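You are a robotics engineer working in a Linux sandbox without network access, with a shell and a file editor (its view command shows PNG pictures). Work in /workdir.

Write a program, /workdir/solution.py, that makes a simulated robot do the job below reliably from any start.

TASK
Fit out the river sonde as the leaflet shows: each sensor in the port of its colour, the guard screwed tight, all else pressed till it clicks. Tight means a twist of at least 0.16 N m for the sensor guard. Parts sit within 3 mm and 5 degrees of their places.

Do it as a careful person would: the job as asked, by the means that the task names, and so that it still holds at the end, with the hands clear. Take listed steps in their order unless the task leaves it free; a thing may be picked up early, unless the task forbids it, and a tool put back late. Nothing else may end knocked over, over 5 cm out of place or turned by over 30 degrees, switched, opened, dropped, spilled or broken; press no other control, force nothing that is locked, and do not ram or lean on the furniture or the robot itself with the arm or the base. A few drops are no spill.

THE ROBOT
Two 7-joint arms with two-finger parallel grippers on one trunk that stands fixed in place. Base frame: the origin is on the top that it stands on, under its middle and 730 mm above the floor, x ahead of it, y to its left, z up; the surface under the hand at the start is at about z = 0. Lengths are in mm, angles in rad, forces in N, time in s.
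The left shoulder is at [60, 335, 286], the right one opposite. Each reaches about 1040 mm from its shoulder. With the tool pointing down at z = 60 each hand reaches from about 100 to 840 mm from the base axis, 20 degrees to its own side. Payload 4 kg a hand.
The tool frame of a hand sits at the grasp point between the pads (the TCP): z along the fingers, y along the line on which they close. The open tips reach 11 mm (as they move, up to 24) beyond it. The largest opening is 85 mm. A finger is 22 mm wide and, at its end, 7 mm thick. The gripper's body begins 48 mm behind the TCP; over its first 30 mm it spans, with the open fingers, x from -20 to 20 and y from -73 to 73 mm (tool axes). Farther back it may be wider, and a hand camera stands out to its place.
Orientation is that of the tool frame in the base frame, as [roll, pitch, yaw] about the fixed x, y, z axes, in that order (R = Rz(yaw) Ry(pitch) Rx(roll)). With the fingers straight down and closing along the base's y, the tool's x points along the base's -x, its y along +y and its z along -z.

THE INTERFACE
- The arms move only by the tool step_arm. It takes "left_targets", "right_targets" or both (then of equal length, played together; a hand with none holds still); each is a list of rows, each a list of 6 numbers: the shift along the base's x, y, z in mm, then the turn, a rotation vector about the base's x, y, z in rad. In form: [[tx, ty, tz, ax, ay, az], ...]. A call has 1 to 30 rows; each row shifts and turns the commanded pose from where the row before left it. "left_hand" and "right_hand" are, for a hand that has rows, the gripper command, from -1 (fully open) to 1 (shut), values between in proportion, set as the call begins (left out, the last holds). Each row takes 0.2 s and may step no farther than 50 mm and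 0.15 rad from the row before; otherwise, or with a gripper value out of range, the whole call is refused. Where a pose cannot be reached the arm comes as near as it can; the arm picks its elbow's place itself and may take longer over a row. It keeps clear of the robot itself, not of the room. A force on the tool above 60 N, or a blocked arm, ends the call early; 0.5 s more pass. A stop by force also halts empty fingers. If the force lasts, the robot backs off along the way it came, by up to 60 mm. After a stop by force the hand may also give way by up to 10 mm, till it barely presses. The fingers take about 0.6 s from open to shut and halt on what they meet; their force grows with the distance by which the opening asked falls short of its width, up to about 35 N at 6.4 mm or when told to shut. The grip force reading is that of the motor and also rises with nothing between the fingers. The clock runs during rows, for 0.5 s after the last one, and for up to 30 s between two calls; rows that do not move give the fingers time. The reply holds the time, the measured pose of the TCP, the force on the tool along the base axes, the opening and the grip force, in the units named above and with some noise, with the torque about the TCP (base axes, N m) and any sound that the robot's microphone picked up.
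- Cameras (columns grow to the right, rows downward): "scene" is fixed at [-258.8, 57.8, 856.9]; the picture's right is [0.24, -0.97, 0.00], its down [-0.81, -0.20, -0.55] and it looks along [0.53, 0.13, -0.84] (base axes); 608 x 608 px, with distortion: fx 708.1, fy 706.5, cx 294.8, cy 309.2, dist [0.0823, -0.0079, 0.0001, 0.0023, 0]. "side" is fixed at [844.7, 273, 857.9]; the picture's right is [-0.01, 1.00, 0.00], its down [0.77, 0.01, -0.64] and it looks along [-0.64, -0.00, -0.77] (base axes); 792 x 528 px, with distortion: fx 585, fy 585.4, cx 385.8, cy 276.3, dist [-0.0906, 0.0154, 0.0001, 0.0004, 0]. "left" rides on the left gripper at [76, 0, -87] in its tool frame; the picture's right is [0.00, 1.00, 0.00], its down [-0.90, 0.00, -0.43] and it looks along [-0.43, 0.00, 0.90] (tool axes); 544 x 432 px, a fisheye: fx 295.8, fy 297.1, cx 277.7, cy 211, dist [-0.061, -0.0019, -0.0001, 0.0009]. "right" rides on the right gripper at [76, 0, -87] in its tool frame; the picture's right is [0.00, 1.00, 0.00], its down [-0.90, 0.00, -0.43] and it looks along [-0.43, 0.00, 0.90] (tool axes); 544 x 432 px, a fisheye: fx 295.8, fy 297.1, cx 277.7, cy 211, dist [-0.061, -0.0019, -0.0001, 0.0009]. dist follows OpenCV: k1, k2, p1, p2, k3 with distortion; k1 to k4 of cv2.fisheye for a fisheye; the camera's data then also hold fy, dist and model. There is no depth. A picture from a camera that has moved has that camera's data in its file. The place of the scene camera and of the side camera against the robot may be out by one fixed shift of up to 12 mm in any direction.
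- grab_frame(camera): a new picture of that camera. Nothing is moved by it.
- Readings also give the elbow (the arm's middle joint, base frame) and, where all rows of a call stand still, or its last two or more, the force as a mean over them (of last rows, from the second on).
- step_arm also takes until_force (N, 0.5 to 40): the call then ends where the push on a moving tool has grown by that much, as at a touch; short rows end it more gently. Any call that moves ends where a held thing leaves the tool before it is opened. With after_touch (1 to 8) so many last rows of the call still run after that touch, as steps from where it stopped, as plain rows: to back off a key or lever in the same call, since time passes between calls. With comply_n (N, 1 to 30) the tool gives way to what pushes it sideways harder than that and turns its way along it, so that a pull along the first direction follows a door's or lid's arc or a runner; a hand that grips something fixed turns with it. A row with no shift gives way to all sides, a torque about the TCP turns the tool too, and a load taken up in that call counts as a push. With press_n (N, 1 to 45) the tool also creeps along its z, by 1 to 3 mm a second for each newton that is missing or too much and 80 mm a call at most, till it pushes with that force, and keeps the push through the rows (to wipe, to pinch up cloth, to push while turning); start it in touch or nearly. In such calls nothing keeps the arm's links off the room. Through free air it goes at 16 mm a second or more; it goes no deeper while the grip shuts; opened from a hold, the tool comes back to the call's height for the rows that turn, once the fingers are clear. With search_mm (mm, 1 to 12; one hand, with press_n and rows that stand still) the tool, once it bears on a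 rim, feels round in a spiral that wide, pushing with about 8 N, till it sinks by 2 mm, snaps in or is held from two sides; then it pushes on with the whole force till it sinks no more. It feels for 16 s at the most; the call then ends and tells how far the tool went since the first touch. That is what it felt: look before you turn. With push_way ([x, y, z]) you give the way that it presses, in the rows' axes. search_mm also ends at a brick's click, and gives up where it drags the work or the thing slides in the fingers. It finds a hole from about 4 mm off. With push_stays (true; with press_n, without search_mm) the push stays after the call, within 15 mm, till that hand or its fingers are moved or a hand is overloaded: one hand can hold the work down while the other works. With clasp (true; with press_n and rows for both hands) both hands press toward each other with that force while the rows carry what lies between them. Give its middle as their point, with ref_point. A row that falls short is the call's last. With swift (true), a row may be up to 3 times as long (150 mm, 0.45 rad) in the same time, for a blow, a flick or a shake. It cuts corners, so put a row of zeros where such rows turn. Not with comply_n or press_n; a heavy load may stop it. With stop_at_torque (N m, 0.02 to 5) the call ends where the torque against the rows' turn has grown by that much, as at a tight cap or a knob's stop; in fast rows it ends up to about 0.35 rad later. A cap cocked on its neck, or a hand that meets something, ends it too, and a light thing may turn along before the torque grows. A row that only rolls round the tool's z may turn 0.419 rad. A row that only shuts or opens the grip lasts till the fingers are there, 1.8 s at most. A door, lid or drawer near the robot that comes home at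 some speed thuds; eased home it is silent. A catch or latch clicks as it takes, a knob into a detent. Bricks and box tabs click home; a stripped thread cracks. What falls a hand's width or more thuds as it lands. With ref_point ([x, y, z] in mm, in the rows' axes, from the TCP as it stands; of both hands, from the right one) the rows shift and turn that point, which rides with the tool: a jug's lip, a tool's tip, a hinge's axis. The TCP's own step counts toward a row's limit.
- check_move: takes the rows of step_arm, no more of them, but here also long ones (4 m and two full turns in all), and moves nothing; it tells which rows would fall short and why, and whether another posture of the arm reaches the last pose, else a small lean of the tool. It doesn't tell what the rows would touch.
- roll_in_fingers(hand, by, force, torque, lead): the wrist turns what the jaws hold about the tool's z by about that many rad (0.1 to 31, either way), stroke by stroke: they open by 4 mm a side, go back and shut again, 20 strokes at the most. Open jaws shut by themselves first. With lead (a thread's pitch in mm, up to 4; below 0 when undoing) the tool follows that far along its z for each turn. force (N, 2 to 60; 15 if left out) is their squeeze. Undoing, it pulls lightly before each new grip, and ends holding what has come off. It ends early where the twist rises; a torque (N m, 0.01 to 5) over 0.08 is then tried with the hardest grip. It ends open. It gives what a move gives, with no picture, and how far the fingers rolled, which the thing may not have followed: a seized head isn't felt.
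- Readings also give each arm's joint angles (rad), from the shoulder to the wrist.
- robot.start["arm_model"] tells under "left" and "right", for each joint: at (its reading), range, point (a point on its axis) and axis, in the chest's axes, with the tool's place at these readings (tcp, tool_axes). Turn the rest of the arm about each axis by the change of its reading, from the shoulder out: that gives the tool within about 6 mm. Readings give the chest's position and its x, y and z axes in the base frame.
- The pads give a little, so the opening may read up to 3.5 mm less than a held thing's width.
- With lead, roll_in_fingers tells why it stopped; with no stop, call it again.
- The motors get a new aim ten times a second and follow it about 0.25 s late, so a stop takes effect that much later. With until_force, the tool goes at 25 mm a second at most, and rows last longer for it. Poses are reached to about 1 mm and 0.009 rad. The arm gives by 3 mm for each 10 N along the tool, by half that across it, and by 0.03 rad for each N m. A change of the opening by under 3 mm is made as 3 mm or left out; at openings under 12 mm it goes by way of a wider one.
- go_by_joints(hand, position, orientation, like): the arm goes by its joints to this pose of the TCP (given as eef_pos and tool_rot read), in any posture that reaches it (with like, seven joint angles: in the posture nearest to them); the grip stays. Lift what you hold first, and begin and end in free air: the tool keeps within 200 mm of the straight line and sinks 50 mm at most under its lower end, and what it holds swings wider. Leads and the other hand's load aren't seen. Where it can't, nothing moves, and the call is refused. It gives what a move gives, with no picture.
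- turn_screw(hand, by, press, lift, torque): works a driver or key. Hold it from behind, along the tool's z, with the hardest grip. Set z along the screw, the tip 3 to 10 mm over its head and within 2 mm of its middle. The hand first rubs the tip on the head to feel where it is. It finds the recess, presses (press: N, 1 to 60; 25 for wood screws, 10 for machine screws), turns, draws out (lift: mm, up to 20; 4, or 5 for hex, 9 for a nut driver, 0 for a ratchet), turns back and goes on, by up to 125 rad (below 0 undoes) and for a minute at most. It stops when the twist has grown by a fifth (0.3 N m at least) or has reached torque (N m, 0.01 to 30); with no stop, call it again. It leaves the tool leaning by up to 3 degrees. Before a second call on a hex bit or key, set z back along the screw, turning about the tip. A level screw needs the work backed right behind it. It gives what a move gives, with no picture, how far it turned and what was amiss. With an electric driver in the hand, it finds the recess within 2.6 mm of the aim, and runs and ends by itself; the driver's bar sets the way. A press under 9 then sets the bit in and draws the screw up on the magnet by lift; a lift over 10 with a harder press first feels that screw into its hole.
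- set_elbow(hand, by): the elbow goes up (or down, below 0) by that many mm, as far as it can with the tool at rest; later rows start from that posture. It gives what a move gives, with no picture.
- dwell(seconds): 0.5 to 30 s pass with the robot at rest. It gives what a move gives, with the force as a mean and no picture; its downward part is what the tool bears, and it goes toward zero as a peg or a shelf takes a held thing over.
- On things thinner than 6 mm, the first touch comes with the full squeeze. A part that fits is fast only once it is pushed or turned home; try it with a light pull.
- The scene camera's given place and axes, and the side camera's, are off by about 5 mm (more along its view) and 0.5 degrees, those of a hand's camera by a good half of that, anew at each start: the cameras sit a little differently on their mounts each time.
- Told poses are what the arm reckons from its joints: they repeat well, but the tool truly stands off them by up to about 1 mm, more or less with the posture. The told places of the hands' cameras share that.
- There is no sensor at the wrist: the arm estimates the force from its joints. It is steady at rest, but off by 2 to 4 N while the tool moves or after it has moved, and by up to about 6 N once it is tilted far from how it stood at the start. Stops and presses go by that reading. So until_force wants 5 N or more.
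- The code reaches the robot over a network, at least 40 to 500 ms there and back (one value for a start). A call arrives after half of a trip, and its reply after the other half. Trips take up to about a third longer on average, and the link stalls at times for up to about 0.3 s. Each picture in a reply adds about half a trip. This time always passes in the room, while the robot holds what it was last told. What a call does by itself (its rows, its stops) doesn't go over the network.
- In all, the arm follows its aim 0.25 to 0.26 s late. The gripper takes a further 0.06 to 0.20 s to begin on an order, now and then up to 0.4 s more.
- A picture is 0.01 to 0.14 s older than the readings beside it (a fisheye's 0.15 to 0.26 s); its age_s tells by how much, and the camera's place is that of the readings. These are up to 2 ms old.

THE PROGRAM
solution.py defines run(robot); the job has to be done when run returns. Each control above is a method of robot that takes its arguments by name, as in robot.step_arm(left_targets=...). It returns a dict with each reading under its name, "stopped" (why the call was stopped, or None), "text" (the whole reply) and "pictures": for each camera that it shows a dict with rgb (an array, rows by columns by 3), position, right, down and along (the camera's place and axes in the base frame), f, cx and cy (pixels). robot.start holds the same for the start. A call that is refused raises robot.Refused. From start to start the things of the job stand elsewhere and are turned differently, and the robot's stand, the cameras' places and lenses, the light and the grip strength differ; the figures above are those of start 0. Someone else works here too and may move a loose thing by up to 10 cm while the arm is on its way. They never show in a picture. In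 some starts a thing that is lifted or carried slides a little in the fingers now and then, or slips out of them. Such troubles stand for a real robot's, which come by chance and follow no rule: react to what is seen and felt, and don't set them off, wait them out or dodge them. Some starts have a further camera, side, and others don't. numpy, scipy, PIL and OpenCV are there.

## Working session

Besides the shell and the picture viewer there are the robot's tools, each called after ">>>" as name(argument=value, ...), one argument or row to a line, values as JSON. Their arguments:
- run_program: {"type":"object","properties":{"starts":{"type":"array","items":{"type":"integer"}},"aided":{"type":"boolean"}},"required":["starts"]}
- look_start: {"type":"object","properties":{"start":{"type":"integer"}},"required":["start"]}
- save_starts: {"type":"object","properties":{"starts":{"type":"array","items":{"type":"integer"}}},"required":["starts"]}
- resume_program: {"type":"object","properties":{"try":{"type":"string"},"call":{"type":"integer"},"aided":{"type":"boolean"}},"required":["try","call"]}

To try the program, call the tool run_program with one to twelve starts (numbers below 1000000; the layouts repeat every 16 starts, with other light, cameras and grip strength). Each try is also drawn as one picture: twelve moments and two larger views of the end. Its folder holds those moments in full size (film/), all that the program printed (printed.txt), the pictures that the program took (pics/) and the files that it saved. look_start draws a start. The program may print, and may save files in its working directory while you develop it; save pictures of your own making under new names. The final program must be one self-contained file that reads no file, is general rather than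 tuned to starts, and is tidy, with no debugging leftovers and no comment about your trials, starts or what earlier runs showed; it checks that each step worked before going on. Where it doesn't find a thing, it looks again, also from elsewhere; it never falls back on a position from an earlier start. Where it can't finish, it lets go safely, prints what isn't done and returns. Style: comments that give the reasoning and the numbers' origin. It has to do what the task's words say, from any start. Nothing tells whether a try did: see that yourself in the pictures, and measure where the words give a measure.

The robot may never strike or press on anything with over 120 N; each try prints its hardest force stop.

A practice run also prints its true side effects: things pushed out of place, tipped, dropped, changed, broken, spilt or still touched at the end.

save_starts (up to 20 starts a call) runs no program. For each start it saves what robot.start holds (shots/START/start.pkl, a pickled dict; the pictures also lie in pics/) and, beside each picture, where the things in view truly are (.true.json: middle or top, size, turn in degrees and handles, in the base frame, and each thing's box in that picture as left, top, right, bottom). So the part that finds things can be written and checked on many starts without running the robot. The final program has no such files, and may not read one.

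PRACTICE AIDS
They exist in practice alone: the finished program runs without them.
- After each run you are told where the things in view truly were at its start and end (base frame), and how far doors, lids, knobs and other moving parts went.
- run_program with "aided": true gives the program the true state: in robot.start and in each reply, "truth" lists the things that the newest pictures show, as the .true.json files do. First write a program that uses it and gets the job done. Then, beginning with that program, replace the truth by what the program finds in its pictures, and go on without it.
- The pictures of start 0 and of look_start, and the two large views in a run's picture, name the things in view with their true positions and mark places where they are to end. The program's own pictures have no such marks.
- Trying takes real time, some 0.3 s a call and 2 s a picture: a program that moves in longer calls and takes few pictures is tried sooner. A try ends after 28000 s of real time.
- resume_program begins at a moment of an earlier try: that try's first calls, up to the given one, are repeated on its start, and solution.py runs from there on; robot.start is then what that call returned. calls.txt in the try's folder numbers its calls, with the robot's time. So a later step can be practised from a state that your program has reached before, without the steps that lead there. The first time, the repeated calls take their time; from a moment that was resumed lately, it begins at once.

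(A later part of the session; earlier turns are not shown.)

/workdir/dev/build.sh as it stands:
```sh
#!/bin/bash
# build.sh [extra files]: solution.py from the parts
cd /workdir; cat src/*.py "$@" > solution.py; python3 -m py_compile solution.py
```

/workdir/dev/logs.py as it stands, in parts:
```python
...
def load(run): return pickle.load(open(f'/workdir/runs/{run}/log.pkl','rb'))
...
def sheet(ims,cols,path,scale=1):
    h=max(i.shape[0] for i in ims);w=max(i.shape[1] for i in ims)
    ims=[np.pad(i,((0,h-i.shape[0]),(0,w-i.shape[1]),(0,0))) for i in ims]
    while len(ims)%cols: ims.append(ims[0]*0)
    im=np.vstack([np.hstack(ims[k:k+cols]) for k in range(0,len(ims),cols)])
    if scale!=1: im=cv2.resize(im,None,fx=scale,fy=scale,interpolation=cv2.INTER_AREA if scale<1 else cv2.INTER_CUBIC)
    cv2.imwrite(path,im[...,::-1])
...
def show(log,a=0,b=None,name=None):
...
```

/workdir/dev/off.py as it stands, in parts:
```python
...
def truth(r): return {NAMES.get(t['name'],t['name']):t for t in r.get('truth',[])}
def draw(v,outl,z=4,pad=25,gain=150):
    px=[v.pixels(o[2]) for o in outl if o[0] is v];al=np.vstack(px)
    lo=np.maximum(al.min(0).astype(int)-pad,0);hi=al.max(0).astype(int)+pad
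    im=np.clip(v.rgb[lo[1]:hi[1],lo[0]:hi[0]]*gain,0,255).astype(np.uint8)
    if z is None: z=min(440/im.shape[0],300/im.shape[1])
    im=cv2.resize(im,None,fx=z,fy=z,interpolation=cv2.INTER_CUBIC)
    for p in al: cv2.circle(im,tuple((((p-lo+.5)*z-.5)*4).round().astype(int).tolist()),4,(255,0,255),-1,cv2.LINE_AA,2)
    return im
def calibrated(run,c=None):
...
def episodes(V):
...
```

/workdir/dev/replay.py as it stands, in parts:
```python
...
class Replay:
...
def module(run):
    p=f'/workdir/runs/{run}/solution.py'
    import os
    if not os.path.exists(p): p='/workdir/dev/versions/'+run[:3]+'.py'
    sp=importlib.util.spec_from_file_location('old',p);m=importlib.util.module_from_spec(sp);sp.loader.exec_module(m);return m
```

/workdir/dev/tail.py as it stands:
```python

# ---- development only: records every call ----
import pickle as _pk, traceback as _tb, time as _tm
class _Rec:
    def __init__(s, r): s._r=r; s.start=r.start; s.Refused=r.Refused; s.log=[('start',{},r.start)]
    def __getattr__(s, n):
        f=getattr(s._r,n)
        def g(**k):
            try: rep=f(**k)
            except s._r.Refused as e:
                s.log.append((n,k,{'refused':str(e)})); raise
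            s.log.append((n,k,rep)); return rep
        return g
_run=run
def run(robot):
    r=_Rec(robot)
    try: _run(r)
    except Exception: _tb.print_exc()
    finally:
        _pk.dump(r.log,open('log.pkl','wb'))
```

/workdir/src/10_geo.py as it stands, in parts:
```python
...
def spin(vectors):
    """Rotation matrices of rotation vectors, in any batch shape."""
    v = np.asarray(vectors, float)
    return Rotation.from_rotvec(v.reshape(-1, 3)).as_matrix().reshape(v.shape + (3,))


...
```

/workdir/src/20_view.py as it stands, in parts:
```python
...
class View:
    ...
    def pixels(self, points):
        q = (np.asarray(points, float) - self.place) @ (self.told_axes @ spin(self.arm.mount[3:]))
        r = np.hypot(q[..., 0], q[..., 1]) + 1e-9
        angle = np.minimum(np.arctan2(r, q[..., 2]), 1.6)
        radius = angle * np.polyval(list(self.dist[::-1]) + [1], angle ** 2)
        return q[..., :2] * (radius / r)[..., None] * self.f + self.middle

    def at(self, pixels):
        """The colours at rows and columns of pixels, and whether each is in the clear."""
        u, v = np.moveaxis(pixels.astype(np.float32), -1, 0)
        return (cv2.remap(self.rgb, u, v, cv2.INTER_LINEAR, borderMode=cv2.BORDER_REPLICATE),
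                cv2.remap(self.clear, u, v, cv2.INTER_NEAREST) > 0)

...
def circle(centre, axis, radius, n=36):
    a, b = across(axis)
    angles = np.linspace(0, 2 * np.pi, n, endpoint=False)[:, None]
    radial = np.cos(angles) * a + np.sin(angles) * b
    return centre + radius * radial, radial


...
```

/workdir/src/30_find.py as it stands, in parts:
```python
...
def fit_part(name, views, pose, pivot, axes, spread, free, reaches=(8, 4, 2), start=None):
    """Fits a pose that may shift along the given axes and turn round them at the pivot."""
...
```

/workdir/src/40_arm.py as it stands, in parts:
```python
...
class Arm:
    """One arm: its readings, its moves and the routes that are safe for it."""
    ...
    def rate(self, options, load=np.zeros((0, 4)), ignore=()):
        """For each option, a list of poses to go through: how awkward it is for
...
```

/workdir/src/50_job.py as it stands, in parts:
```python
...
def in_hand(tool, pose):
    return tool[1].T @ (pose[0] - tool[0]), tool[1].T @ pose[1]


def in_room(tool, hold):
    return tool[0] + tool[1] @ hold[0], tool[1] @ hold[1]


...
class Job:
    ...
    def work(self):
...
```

```bash
cd /workdir; cat dev/logs.py dev/off.py dev/replay.py dev/t8.py; cat runs/013_start1/printed.txt; ls runs/013_start1
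```

```text
import pickle,glob,numpy as np,cv2
def load(run): return pickle.load(open(f'/workdir/runs/{run}/log.pkl','rb'))
def pics(log):
    "(index, camera, picture, reply with the last readings)"
    out=[];rd={}
    for i,(n,k,r) in enumerate(log):
        rd.update({a:b for a,b in r.items() if a!='pictures'})
        if n=='grab_frame': out.append((i,k['camera'],r['pictures'][k['camera']],dict(rd)))
    return out
def sheet(ims,cols,path,scale=1):
    h=max(i.shape[0] for i in ims);w=max(i.shape[1] for i in ims)
    ims=[np.pad(i,((0,h-i.shape[0]),(0,w-i.shape[1]),(0,0))) for i in ims]
    while len(ims)%cols: ims.append(ims[0]*0)
    im=np.vstack([np.hstack(ims[k:k+cols]) for k in range(0,len(ims),cols)])
    if scale!=1: im=cv2.resize(im,None,fx=scale,fy=scale,interpolation=cv2.INTER_AREA if scale<1 else cv2.INTER_CUBIC)
    cv2.imwrite(path,im[...,::-1])
def survey(n): return load(glob.glob(f'/workdir/runs/01[12]_start{n}')[0].split('/')[-1])
def show(log,a=0,b=None,name=None):
    for i,(n,k,r) in list(enumerate(log))[a:b]:
        if n in('check_move','start'): continue
        s=k.get('hand') or k.get('camera') or ('left' if 'left_targets' in k else 'right')
        if n=='grab_frame': print(i,'look',s); continue
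        o={a:(round(v,2) if isinstance(v,float) else v) for a,v in k.items() if 'targets' not in a and a not in('hand','like','position','orientation')}
        t=k.get(s+'_targets'); d=(len(t),np.sum(t,0).round(1)[:3].tolist()) if t else n
        tr=[(x['centre'],x['yaw'],x['tilt']) for x in r.get('truth',[]) if name and name in x['name'] and 'holder' not in x['name']]
        print(i,s[0],d,o or '','->',r.get('refused') or (r.get('t'),r[s+'_eef_pos'],'F',r[s+'_wrist_force'],'w',r[s+'_opening']),r.get('heard') or '',(r.get('stopped') or '')[:70],tr or '')
import sys,numpy as np,time,types
sys.path[:0]=['/workdir','/workdir/dev']
import solution as S
from logs import *
from scipy.spatial.transform import Rotation as Rot
np.set_printoptions(precision=2,suppress=True,linewidth=170)
class A:
    def __init__(s,side): s.side=side; s.mount=np.zeros(6)
def views(log,arms=None):
    arms=arms or {k:A(k) for k in('left','right')}; out=[]
    for i,c,p,rd in pics(log):
        if c not in arms: continue
        a=arms[c]; a.pose=(np.array(rd[c+'_eef_pos']),Rot.from_euler('xyz',rd[c+'_tool_rot']).as_matrix())
        v=S.View(p,a); v.i=i; v.rd=rd; v.raw=p['rgb']; v.truth=truth(log[i][2]); out.append(v)
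    return out
NAMES={'optical sensor':'yellow','turbidity sensor':'red','pH sensor':'blue','conductivity sensor':'green','sensor wiper':'wiper','sensor guard':'guard','steel sinker':'sinker','sonde leaflet':'leaflet','sensor holder':'holder'}
def truth(r): return {NAMES.get(t['name'],t['name']):t for t in r.get('truth',[])}
def draw(v,outl,z=4,pad=25,gain=150):
    px=[v.pixels(o[2]) for o in outl if o[0] is v];al=np.vstack(px)
    lo=np.maximum(al.min(0).astype(int)-pad,0);hi=al.max(0).astype(int)+pad
    im=np.clip(v.rgb[lo[1]:hi[1],lo[0]:hi[0]]*gain,0,255).astype(np.uint8)
    if z is None: z=min(440/im.shape[0],300/im.shape[1])
    im=cv2.resize(im,None,fx=z,fy=z,interpolation=cv2.INTER_CUBIC)
    for p in al: cv2.circle(im,tuple((((p-lo+.5)*z-.5)*4).round().astype(int).tolist()),4,(255,0,255),-1,cv2.LINE_AA,2)
    return im
def calibrated(run,c=None):
    "all views of a run with both cameras calibrated"
    V=views(load(run))
    m=S.search_sonde(S.Area(V[:10],(280,30),(130,200),20,cell=3))[1]
    for side in('left','right'):
        W=[v for v in V[:10] if v.arm.side==side];a=W[0].arm
        s=S.search_sonde(S.Area(W[1:],m[0][:2],15,25,cell=1))[1]
        S.calibrate(a,W[1:],s)
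    return V
def episodes(V):
    "(name, views before the grip, view at the grip, views while held)"
    out=[]
    for k,v in enumerate(V):
        w=v.rd[v.arm.side+'_opening'];w0=V[k-1].rd[V[k-1].arm.side+'_opening']
        if k>11 and V[k-1].arm is v.arm and w<w0-10 and w<60 and v.tool[0][2]<V[k-1].tool[0][2]-20 and v.tool[0][2]<125 and (w<16 or w>50):
            held=[]
            for u in V[k+1:]:
                if u.arm is not v.arm or abs(u.rd[u.arm.side+'_opening']-w)>3.5: break
                held.append(u)
            T={**V[k-2].truth,**V[k-1].truth,**v.truth}
            name=min((n for n in T if n in S.PARTS),key=lambda n:np.linalg.norm(np.array(T[n]['centre'][:2])-v.tool[0][:2]))
            out.append((name,V[k-2:k],v,held))
    return out
from off import *
import importlib.util,io,contextlib
class End(Exception): pass
class Replay:
    class Refused(Exception): pass
    def __init__(s,log): s.log=[e for e in log]; s.i=0; s.start=log[0][2]
    def __getattr__(s,n):
        def f(**k):
            s.i+=1
            if s.i>=len(s.log) or s.log[s.i][0]!=n: raise End(f'{s.i} {n}')
            r=s.log[s.i][2]
            if 'refused' in r: raise s.Refused(r['refused'])
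            return r
        return f
    def truth(s):
        for j in range(s.i,-1,-1):
            if 'truth' in s.log[j][2]: return truth(s.log[j][2])
def module(run):
    p=f'/workdir/runs/{run}/solution.py'
    import os
    if not os.path.exists(p): p='/workdir/dev/versions/'+run[:3]+'.py'
    sp=importlib.util.spec_from_file_location('old',p);m=importlib.util.module_from_spec(sp);sp.loader.exec_module(m);return m
from off import *
I=np.eye(3);E=1e-3;ims=[]
def seg(name,v,pose,free):
    out=[]
    for _,e,P,N in S.outlines_of(name,v,pose,free):
        px,w,ok=v.edges(e,P,N,3);g=((px-v.pixels(P))*w).sum(1)
        sc=np.linalg.norm(v.pixels(P+.1*N)-v.pixels(P),axis=1)*10
        out.append(round(float(np.median((g/sc)[ok])),2) if ok.sum()>2 else None)
    return out
for run in sys.argv[2:]:
    V=calibrated(run)
    for name,pre,g,held in episodes(V):
        if (name in S.COLOURS)!=(sys.argv[1]=='sensor') or (name not in S.COLOURS and name!=sys.argv[1]): continue
        t=pre[1].truth[name];R=I if name!='wiper' else S.spin(S.UP*(t['yaw']+90)*S.DEG)
        p=np.r_[t['centre'][:2],7]-(7*R[:,0] if name=='wiper' else 0)
        res=[S.fit_part(name,[v],(p,R),p,I,[4,4,E,E,E,.2],False,(5,3,2)) for v in pre]
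        pose=res[1][1];hold=S.in_hand(g.tool,pose)
        print(name,'lean',round(np.degrees(np.arccos(-g.tool[1][2,2]))),'hover-close in tool',g.tool[1].T@(res[0][1][0]-pose[0]),'hold',hold[0],seg(name,pre[1],pose,False))
        hold=S.squared(hold)
        for v in [g]+held[:2]:
            q=S.in_room(v.tool,hold);print('    ',seg(name,v,q,v is not g))
            if name=='wiper': ims.append(draw(v,S.outlines_of(name,v,q,True),4,20))
if ims: sheet(ims,6,'o.png')
sight yellow 0.89 1.0 [324.7 148.8   7. ]
close yellow right 0.96 [ 0.74 -0.61  0.    0.    0.    0.  ]
hold yellow 0.92 [-1.   0.5 -0.7] [ 0.   0.6 -0. ]
hold yellow 0.9 [0.5 0.6 0. ] [ 0.  -0.1 -0. ]
touch yellow 2.3
push yellow 1.0 True
sight red 0.83 0.94 [294.1 222.3   7. ]
close red right 0.94 [ 0.68 -0.17 -0.    0.    0.   -0.  ]
hold red 0.84 [-1.4 -0.1  0.9] [ 0.   0.8 -0. ]
hold red 0.85 [-0.1 -0.3  0.4] [0.  0.1 0. ]
touch red 8.8
search red 0.3
push red -1.0 True
sight blue 0.84 0.94 [309.3 185.2   7. ]
close blue right 0.9 [ 0.44  0.03  0.    0.   -0.    0.  ]
hold blue 0.92 [-0.6  0.8  0.3] [0.  0.9 0. ]
hold blue 0.67 [-0.4  1.   0.7] [ 0.   0.1 -0. ]
touch blue 9.2
search blue -0.6
push blue -0.6 True
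sight green 0.64 0.9 [278.6 260.    7. ]
close green right 0.96 [-0.35 -0.35 -0.    0.    0.    0.  ]
hold green 0.89 [-1.   0.3  1.5] [0.  0.4 0. ]
hold green 0.85 [0.1 0.5 1.1] [ 0.  -0.2  0. ]
touch green 0.8
push green -0.5 True
sight wiper 0.58 0.81 [340.8 112.8   7. ]
close wiper right 0.65 [-0.49 -0.08  0.    0.    0.    0.  ]
hold wiper 0.55 [ 1.   0.1 -0.9] [-0.   4.1  1.4]
hold wiper 0.62 [ 1.  -0.6 -2.1] [0.  3.  3.6]
touch wiper 12.1
search wiper 10.5
Trouble: the wiper does not go in
Trouble: the right arm finds no way there
Trouble: the right arm finds no way there
Not done: the wiper could not be fitted
calls.txt
film
film.png
log.pkl
pics
printed.txt
solution.py
```

View /workdir/start0/pics/000_scene.png

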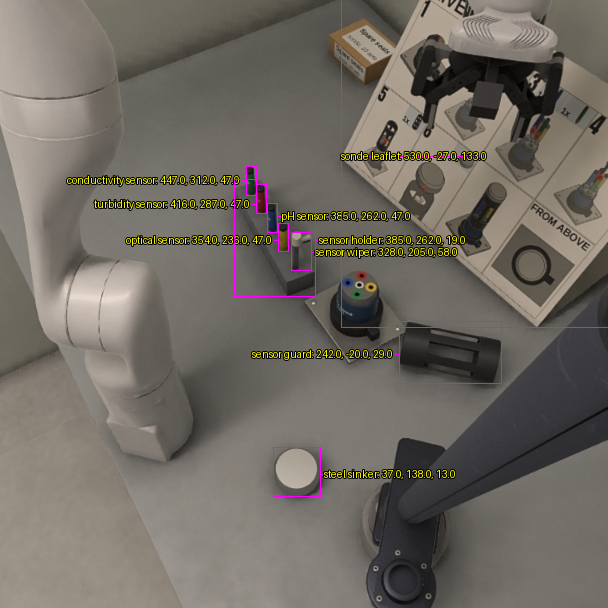

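```bash
cd /workdir; dev/build.sh dev/tail.py; cd dev; cat > t9.py <<'E'
from off import *
ims=[]
for run in ('013_start1','013_start5'):
    V=calibrated(run)
    for name,pre,g,held in episodes(V):
        if name in('wiper',):
            for v in pre+[g]+held[:2]:
                ims.append(cv2.resize(v.raw[60:380,150:410],None,fx=1.5,fy=1.5,interpolation=cv2.INTER_CUBIC))
sheet(ims,5,'o.png')
E
python3 t9.py
```

```text
(no output)
```

View /workdir/dev/o.png

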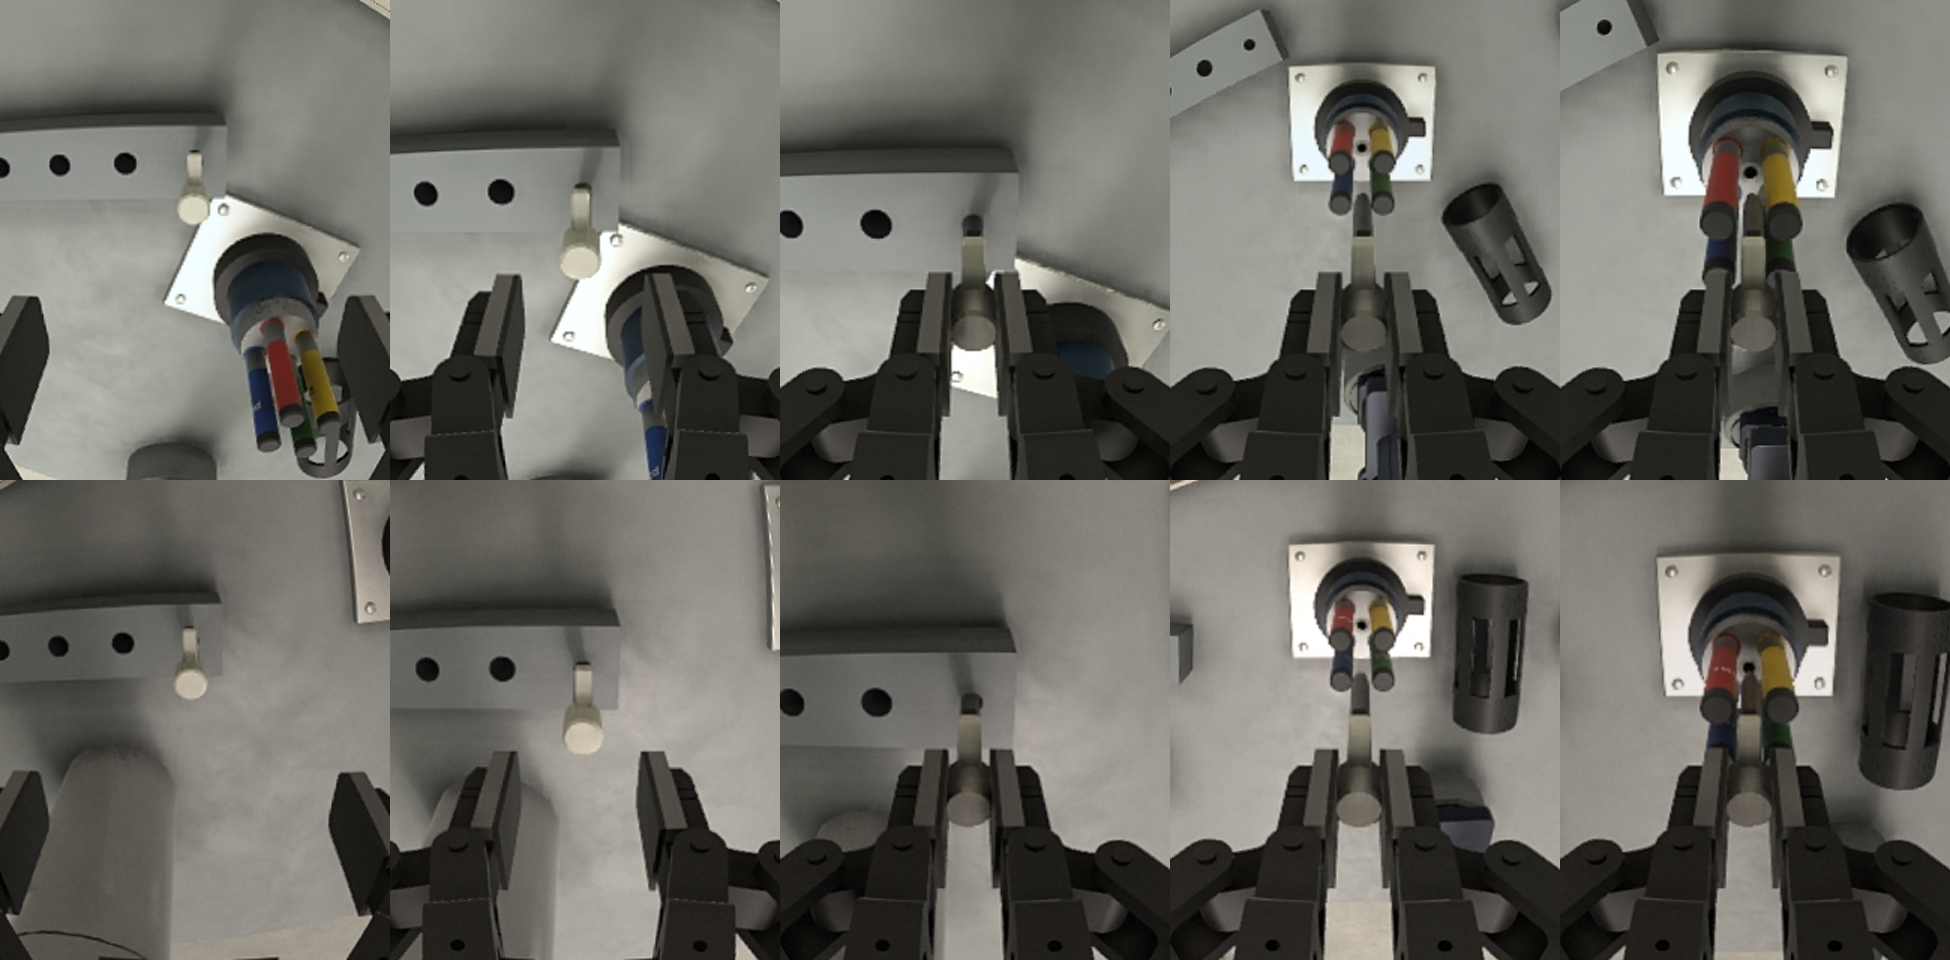

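```bash
cd /workdir/dev; cat > t10.py <<'E'
from replay import *
run='013_start1'
M=module(run);log=load(run);R=Replay(log)
job=M.Job(R)
old=M.Arm.go_to_best
def g(s,options,extra=0.0,opening=None,**k):
    try: return old(s,options,extra,opening,**k)
    except M.Trouble:
        c,p=s.rate(options,**k);print('cost',c,'extra',extra,'hold',job.hold, 'aim',s.aim[0],options[0][0][0]);raise
M.Arm.go_to_best=g
try: job.work()
except Exception as e: print(repr(e))
show(log,len(log)-14)
E
python3 t10.py | tail -40
```

```text
hold blue 0.67 [-0.4  1.   0.7] [ 0.   0.1 -0. ]
touch blue 9.2
search blue -0.6
push blue -0.6 True
sight green 0.64 0.9 [278.6 260.    7. ]
close green right 0.96 [-0.35 -0.35 -0.    0.    0.    0.  ]
hold green 0.89 [-1.   0.3  1.5] [0.  0.4 0. ]
hold green 0.85 [0.1 0.5 1.1] [ 0.  -0.2  0. ]
touch green 0.8
push green -0.5 True
sight wiper 0.58 0.81 [340.8 112.8   7. ]
close wiper right 0.65 [-0.49 -0.08  0.    0.    0.    0.  ]
hold wiper 0.55 [ 1.   0.1 -0.9] [-0.   4.1  1.4]
hold wiper 0.62 [ 1.  -0.6 -2.1] [0.  3.  3.6]
touch wiper 12.1
search wiper 10.5
Trouble: the wiper does not go in
cost [0.] extra [inf] hold (array([ 12.79,  -0.  , 104.07]), array([[ 0.99,  0.08, -0.12],
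       [ 0.08, -1.  , -0.  ],
       [-0.12, -0.01, -0.99]])) aim [265.   25.  289.9] [269.49  28.71 274.85]
Trouble: the right arm finds no way there
cost [0.] extra [inf] hold (array([ 12.79,  -0.  , 104.07]), array([[ 0.99,  0.08, -0.12],
       [ 0.08, -1.  , -0.  ],
       [-0.12, -0.01, -0.99]])) aim [265.  25. 290.] [269.49  28.71 274.85]
Trouble: the right arm finds no way there
Trouble('the wiper could not be fitted')
208 r (2, [-0.4, -0.3, 0.2])  -> (339.6, [269.4, 28.7, 277.1], 'F', [-0.2, -0.4, 0.8], 'w', 13.9)   
209 r (2, [0.7, 0.0, -0.2])  -> (340.7, [270.4, 29.1, 276.7], 'F', [-0.3, -0.2, 1.5], 'w', 13.9)   
210 r (16, [0.0, 0.0, -76.8]) {'until_force': 8} -> (344.6, [271.0, 28.4, 199.9], 'F', [-0.3, -1.3, 1.1], 'w', 13.9)   
211 r (1, [0.0, 0.0, 0.0])  -> (345.5, [270.6, 28.7, 199.9], 'F', [-0.6, -1.1, 1.2], 'w', 13.9)   
212 look right
213 r (2, [-1.1, 0.0, -2.1])  -> (347.2, [269.4, 28.8, 197.7], 'F', [-1.0, -1.1, 1.8], 'w', 13.9)   
214 r (2, [0.1, -0.1, 0.1])  -> (348.3, [269.6, 29.2, 197.5], 'F', [-0.1, -0.6, 1.0], 'w', 13.9)   
215 r (2, [-0.1, -0.5, 0.3])  -> (349.4, [269.3, 28.7, 198.8], 'F', [0.4, 0.9, 0.7], 'w', 13.9)   
216 r (18, [0.0, 0.0, -26.0]) {'until_force': 6} -> (351.8, [269.7, 28.6, 189.9], 'F', [-0.9, -0.1, 2.6], 'w', 13.9)  stopped in row 8 (right hand): the force on the tool changed by as muc 
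217 r (5, [0.0, 0.0, 0.0]) {'press_n': 12, 'search_mm': 4, 'push_way': [0, 0, -1]} -> (369.1, [266.2, 27.9, 188.5], 'F', [2.5, 0.1, 8.9], 'w', 13.9)   
218 r (13, [0.0, 0.0, -18.7]) {'until_force': 6} -> (370.6, [265.1, 27.9, 188.3], 'F', [1.0, 1.2, 0.1], 'w', 13.6)  stopped in row 4 (right hand): the force on the tool changed by as muc 
219 r (6, [0.0, 0.0, 101.7])  -> (372.6, [265.0, 25.0, 289.9], 'F', [0.1, -1.3, 1.3], 'w', 13.6)   
220 r (1, [0.0, 0.0, 0.1])  -> (373.6, [264.9, 25.5, 289.8], 'F', [0.0, -1.3, 1.5], 'w', 13.6)   
221 r (1, [-0.1, 0.5, 0.0])  -> (374.5, [264.9, 25.5, 289.8], 'F', [0.0, -1.3, 1.5], 'w', 13.6)   
```

```bash
cd /workdir/dev; python3 - <<'E'
from off import *
log=load('013_start1')
for n,t in truth(log[0][2]).items(): print(n,t)
V=calibrated('013_start1')
ims=[]
for v in V[:24]:
    t=truth(log[0][2])['wiper']
    px=v.pixels(np.array(t['centre'],float)+[0,0,25])
    d=np.linalg.norm(v.place-t['centre'])
    if 40<px[0]<500 and 40<px[1]<400 and d<330 and v.at(px[None,None])[1].all():
        x,y=px.astype(int);ims.append(cv2.resize(v.raw[max(y-50,0):y+50,max(x-50,0):x+50],None,fx=4,fy=4,interpolation=cv2.INTER_CUBIC))
sheet(ims[:10],5,'o.png')
E
```

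```text
blue {'name': 'pH sensor', 'centre': [310.0, 187.0, 47.0], 'size': [12.0, 12.0, 80.0], 'yaw': -68.0, 'tilt': 0, 'foot_top_z': [7.0, 87.0]}
green {'name': 'conductivity sensor', 'centre': [280.0, 261.0, 47.0], 'size': [12.0, 12.0, 80.0], 'yaw': -68.0, 'tilt': 0, 'foot_top_z': [7.0, 87.0]}
yellow {'name': 'optical sensor', 'centre': [325.0, 150.0, 47.0], 'size': [12.0, 12.0, 80.0], 'yaw': -68.0, 'tilt': 0, 'foot_top_z': [7.0, 87.0]}
red {'name': 'turbidity sensor', 'centre': [295.0, 224.0, 47.0], 'size': [12.0, 12.0, 80.0], 'yaw': -68.0, 'tilt': 0, 'foot_top_z': [7.0, 87.0]}
wiper {'name': 'sensor wiper', 'centre': [347.0, 117.0, 58.0], 'size': [14.0, 28.0, 102.0], 'yaw': -68.0, 'tilt': 1, 'foot_top_z': [7.0, 109.0]}
guard {'name': 'sensor guard', 'centre': [157.0, -95.0, 29.0], 'size': [58.0, 58.0, 122.0], 'yaw': 34.0, 'tilt': 90, 'foot_top_z': [0.0, 58.0]}
sinker {'name': 'steel sinker', 'centre': [374.0, -169.0, 13.0], 'size': [58.0, 58.0, 25.0], 'yaw': 127.0, 'tilt': 0, 'foot_top_z': [0.0, 25.0]}
leaflet {'name': 'sonde leaflet', 'centre': [572.0, 60.0, 133.0], 'size': [420.0, 193.0, 265.0], 'yaw': -91.0, 'tilt': 0, 'foot_top_z': [0.0, 265.0]}
holder {'name': 'sensor holder', 'centre': [310.0, 187.0, 19.0], 'size': [196.0, 44.0, 37.0], 'yaw': -68.0, 'tilt': 0, 'foot_top_z': [0.0, 37.0]}
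```

View /workdir/dev/o.png

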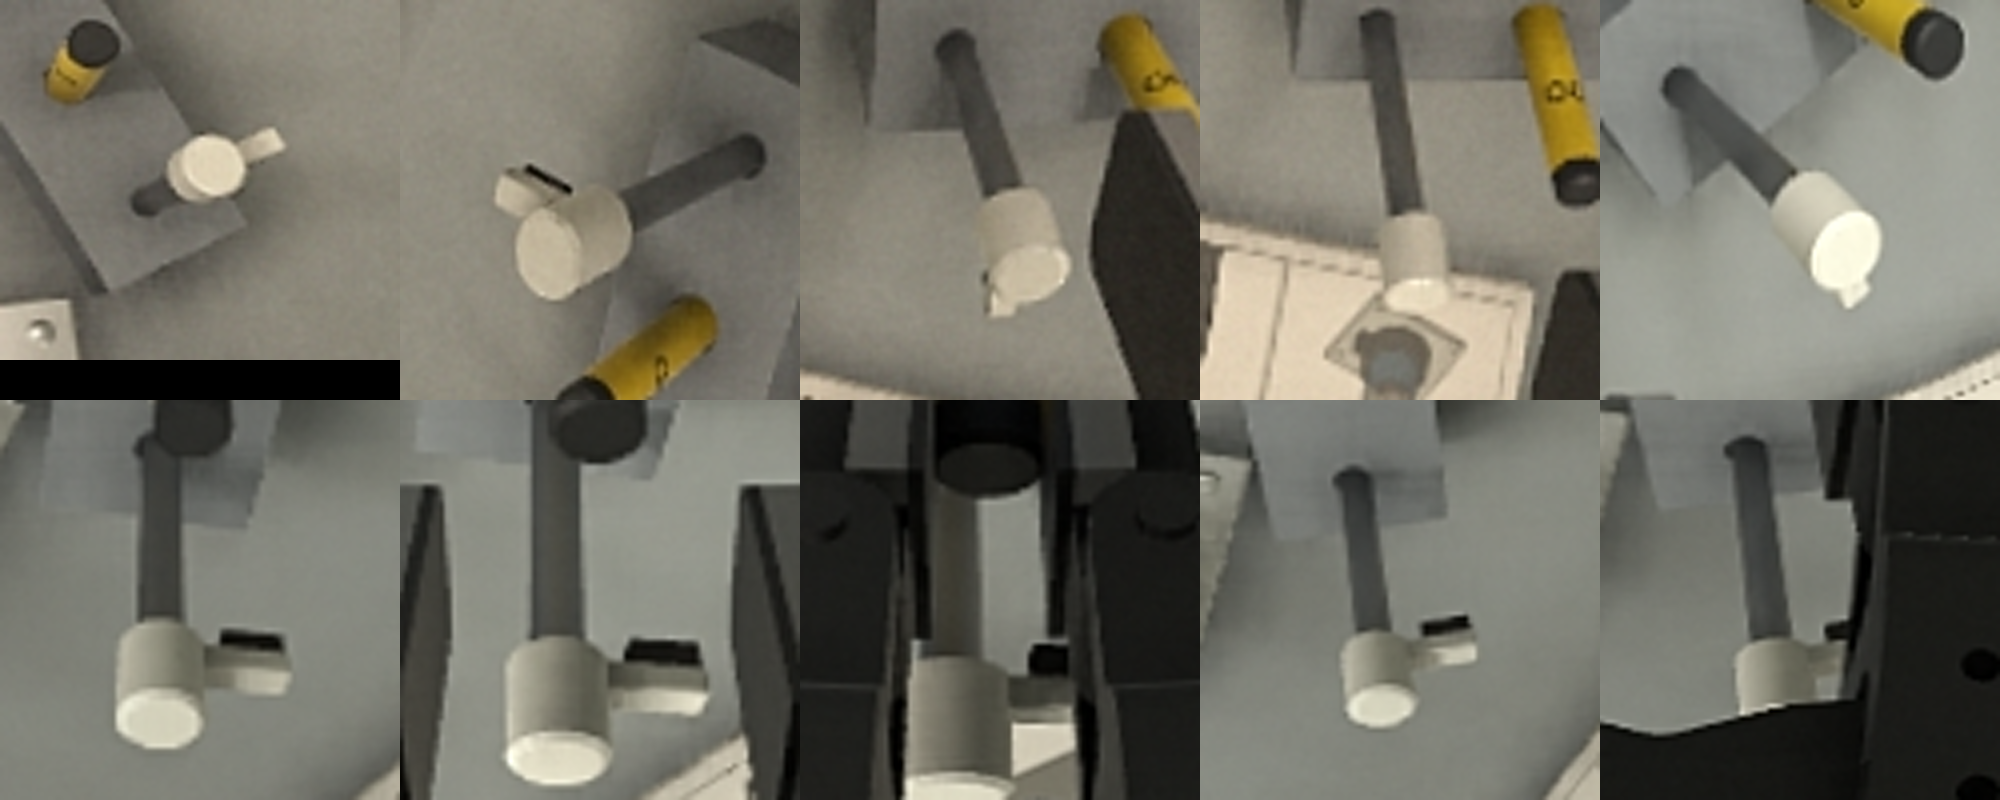

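```bash
cd /workdir/dev; python3 - <<'E'
from off import *
I=np.eye(3);E=1e-3
V=calibrated('013_start1')
ep=[e for e in episodes(V)]
name,pre,g,held=ep[-1]
t=pre[1].truth[name];R=S.spin(S.UP*(t['yaw']+90)*S.DEG);p=np.r_[t['centre'][:2],7]-7*R[:,0]
pose=S.fit_part(name,[pre[1]],(p,R),p,I,[4,4,E,E,E,.2],False,(5,3,2))[1]
print(pose[0],p)
ims=[]
def box(pose):
    b,R=pose;P=[]
    for z in(95,89):
        for y in(-3,3): P+=[b+R@[x,y,z] for x in np.linspace(7,21,4)]
        P+=[b+R@[21,y,z] for y in np.linspace(-3,3,3)]
    P+=list(S.circle(b+102*R[:,2],R[:,2],6,12)[0])+list(S.circle(b+101*R[:,2],R[:,2],7,12)[0])+list(S.circle(b+88*R[:,2],R[:,2],7,12)[0])
    P+=[b+R@[x,0,84] for x in (10,15,20)]
    return np.array(P)
for v in [ep[0][1][0],ep[0][1][1],ep[2][1][0],pre[0],pre[1]]:
    ims.append(draw(v,[(v,0,box(pose))],8,10))
hold=S.in_hand(g.tool,pose)
for v in [g]+held[:2]:
    q=S.in_room(v.tool,hold);b,R=q
    P=np.vstack([box(q),S.circle(b,R[:,2],2,8)[0],S.circle(b+10*R[:,2],R[:,2],3.5,8)[0]])
    ims.append(draw(v,[(v,0,P)],6,10))
sheet(ims,4,'o.png')
E
```

```text
[341.4  113.16   7.  ] [340.51 113.38   7.  ]
```

View /workdir/dev/o.png

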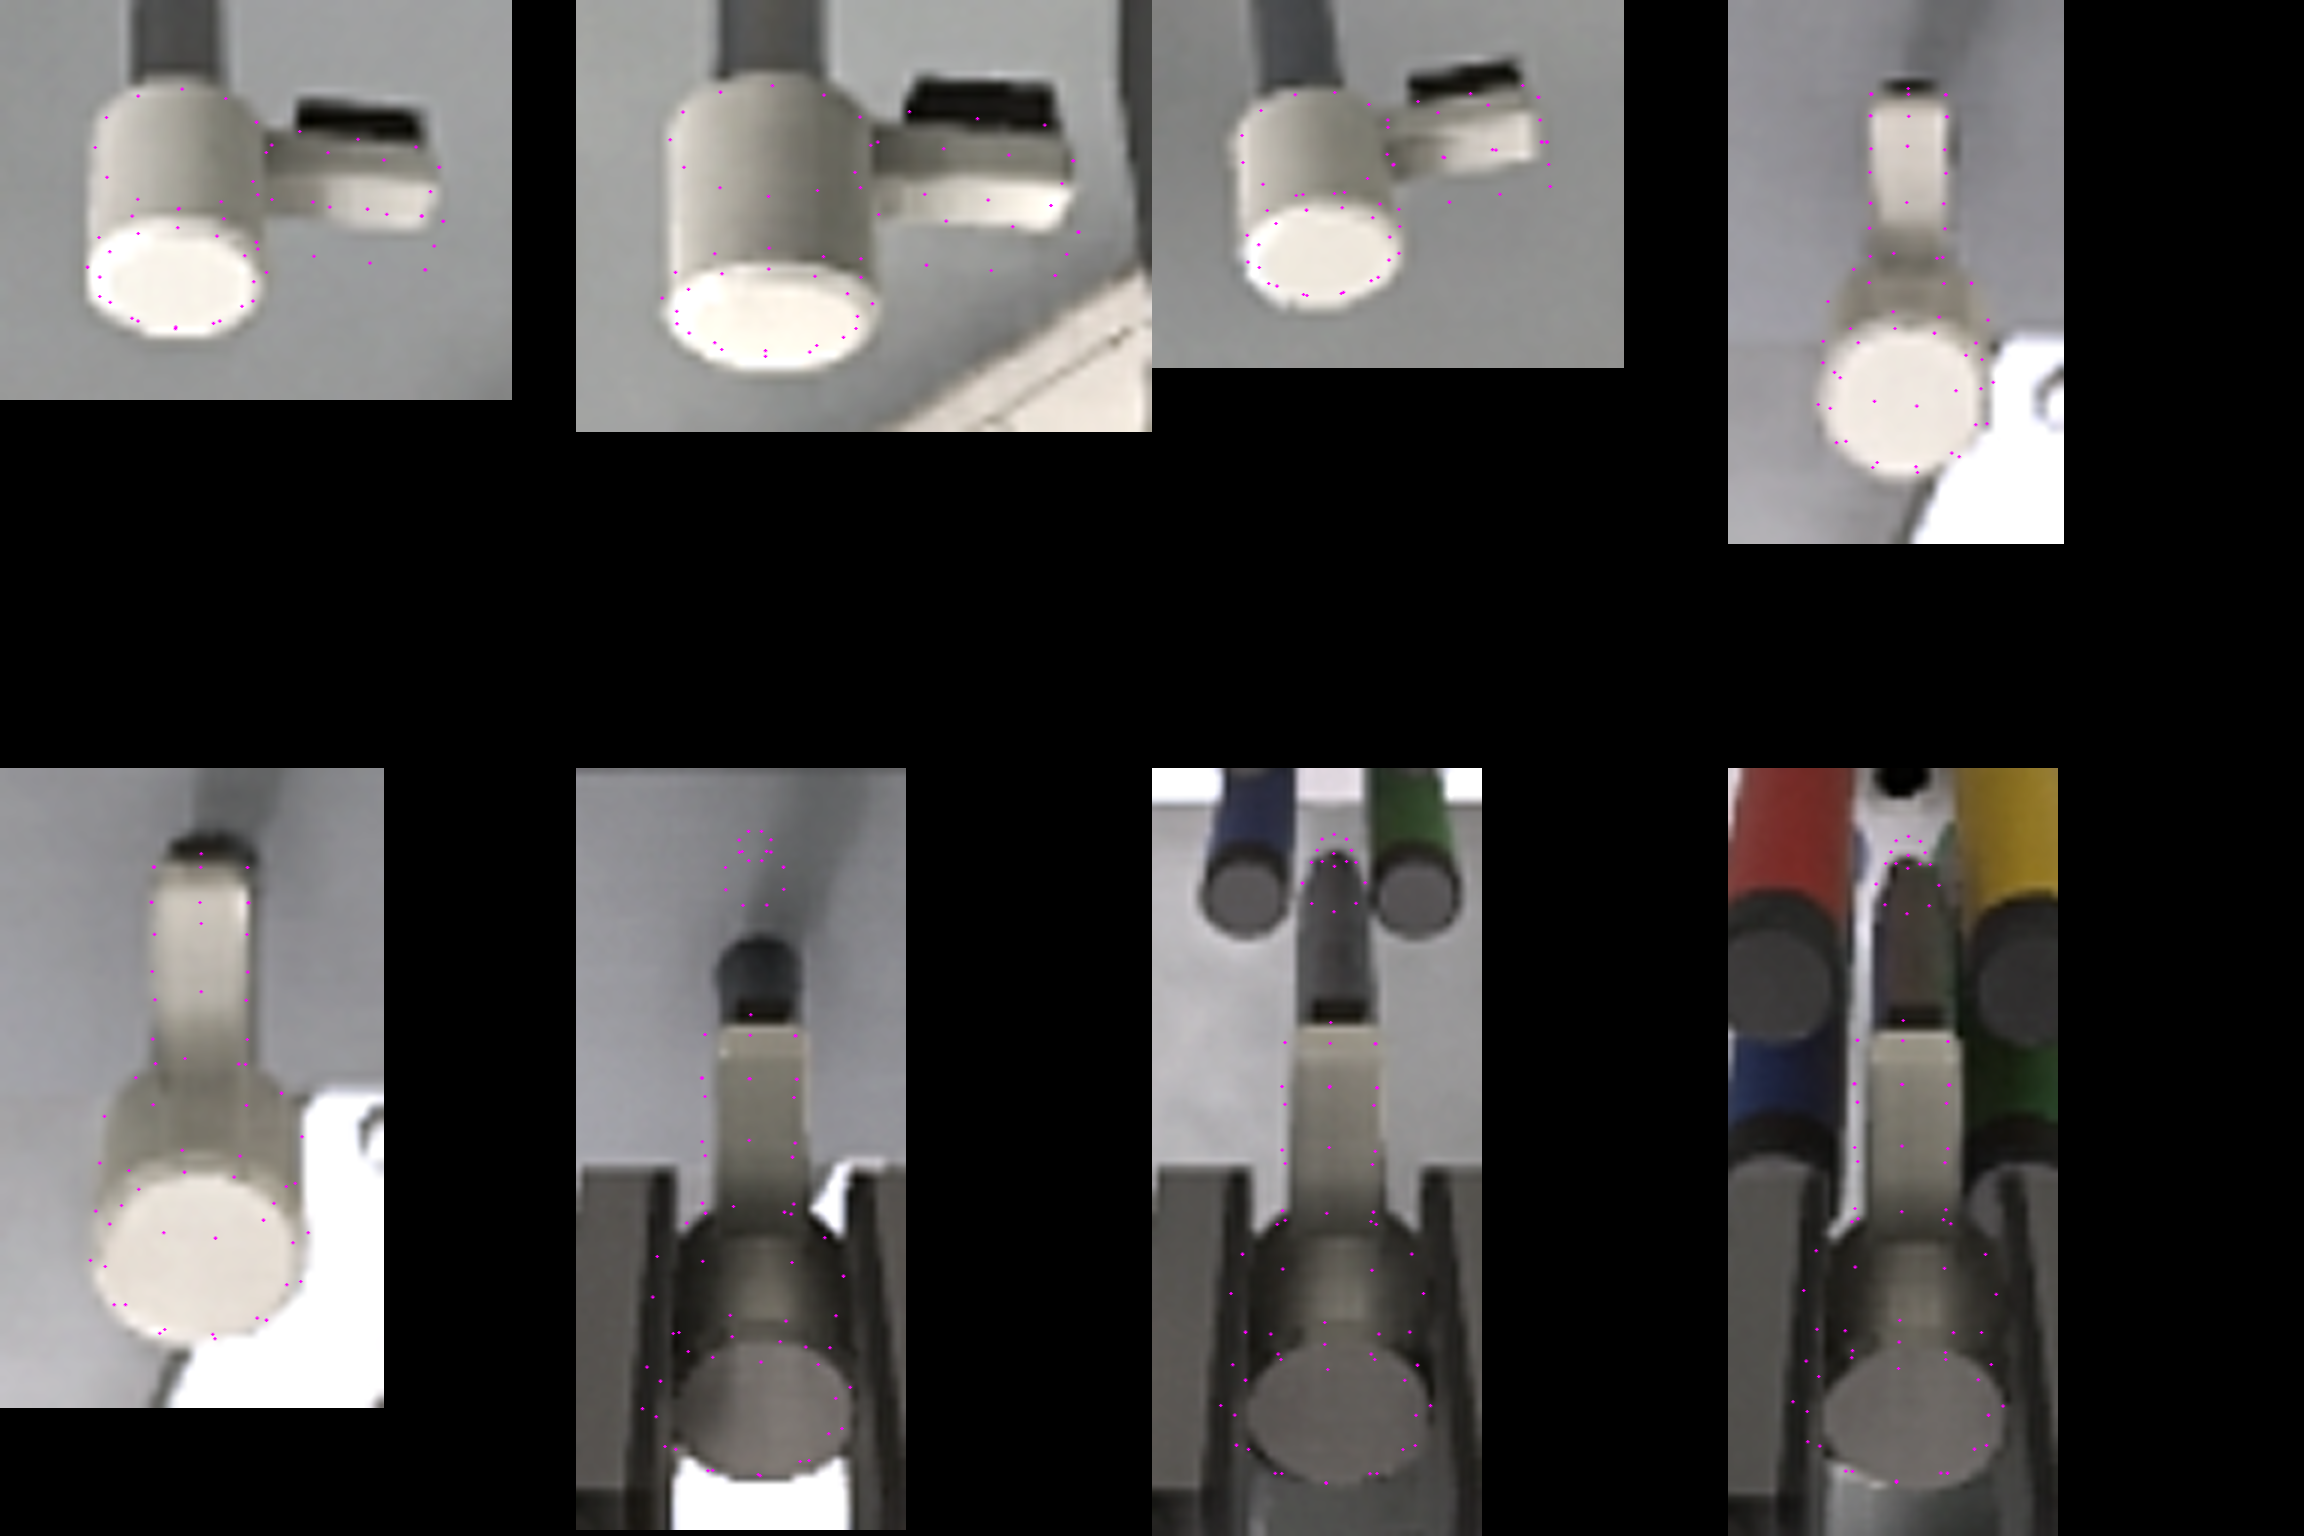

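```bash
cd /workdir/dev; cat fake.py; cat t3.py | head -60
```

```text
"""A kinematic stand-in for the robot, to try routes without the simulator."""
import pickle,numpy as np
from scipy.spatial.transform import Rotation as Rot
class Fake:
    class Refused(Exception): pass
    def __init__(s,S,n):
        s.S=S; s.start=pickle.load(open(f'/workdir/shots/{n}/start.pkl','rb')); s.r={k:v for k,v in s.start.items() if k!='pictures'}
        s.ch={a:S.Chain(s.start,a) for a in('left','right')}; s.q={a:np.array(s.start[a+'_joint angles']) for a in s.ch}; s.trace=[]; s.jumps=0
    def rep(s,a,dt):
        p,R,_,_=s.ch[a].forward(s.q[a]); s.r['t']+=dt
        s.r.update({a+'_eef_pos':list(p),a+'_tool_rot':list(Rot.from_matrix(R).as_euler('xyz')),a+'_joint angles':list(s.q[a]),'text':'','stopped':None}); return dict(s.r)
    def step_arm(s,**k):
        a='left' if 'left_targets' in k else 'right'; p,R,_,_=s.ch[a].forward(s.q[a])
        for row in k[a+'_targets']:
            assert np.linalg.norm(row[:3])<=50 and np.linalg.norm(row[3:])<=.15
            p=p+row[:3];R=s.S.spin(row[3:])@R
            for _ in range(3): s.q[a],off=s.ch[a].toward(s.q[a],p,R)
            s.trace.append((a,s.q[a]))
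        return s.rep(a,.2*len(k[a+'_targets'])+.7)
    def go_by_joints(s,hand,position,orientation,like):
        for q in np.linspace(s.q[hand],like,20): s.trace.append((hand,q))
        s.q[hand]=np.array(like); s.jumps+=1; return s.rep(hand,8)
    def check_move(s,**k): return {'text':'every row is in reach'}
    def grab_frame(s,camera): return {'pictures':{camera:None}}
import sys;sys.path.insert(0,'dev')
from logs import *
from cam0 import Cam
np.set_printoptions(precision=2,suppress=True,linewidth=170)
acc=[];K=[]
N={'optical sensor':'y','turbidity sensor':'r','pH sensor':'b','conductivity sensor':'g'}
ch={c:[] for c in 'yrbg'}
for n in range(16):
    L=survey(n);T={t['name']:t for t in L[0][2]['truth']}
    for i,cam,p,rd in pics(L):
        if cam=='scene':continue
        K.append((p['rgb'].shape[0],p['rgb'].shape[1],p['f'],p['fy'],p['cx'],p['cy'],*p['dist']))
        g=p['rgb'].mean(2);med=np.median(p['rgb'][20:250,100:440].reshape(-1,3),0)
        acc.append(g/med.mean())
        if cam=='left':
            C=Cam(p)
            for k,c in N.items():
                if k not in T: continue
                m=T[k]['centre']
                uv=C.px([[m[0],m[1],z] for z in(48,55,62)]).round().astype(int)
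                x=p['rgb'][uv[:,1],uv[:,0]].mean(0)/med
                ch[c].append(x)
K=np.array(K);print(K.min(0),K.max(0))
for c in ch:
    x=np.array(ch[c]);k=(x-x.mean(1,keepdims=True))/(x.mean(1,keepdims=True)+.15)
    a=np.degrees(np.arctan2((k[:,1]-k[:,2])/2**.5,(2*k[:,0]-k[:,1]-k[:,2])/6**.5))
    print(c,np.median(x,0),a.round(0),np.linalg.norm(k,axis=1))
A=np.array(acc);im=np.hstack([np.percentile(A,90,axis=0),np.percentile(A,5,axis=0)])
cv2.imwrite('dev/o.png',np.clip(im*170,0,255).astype(np.uint8))
```

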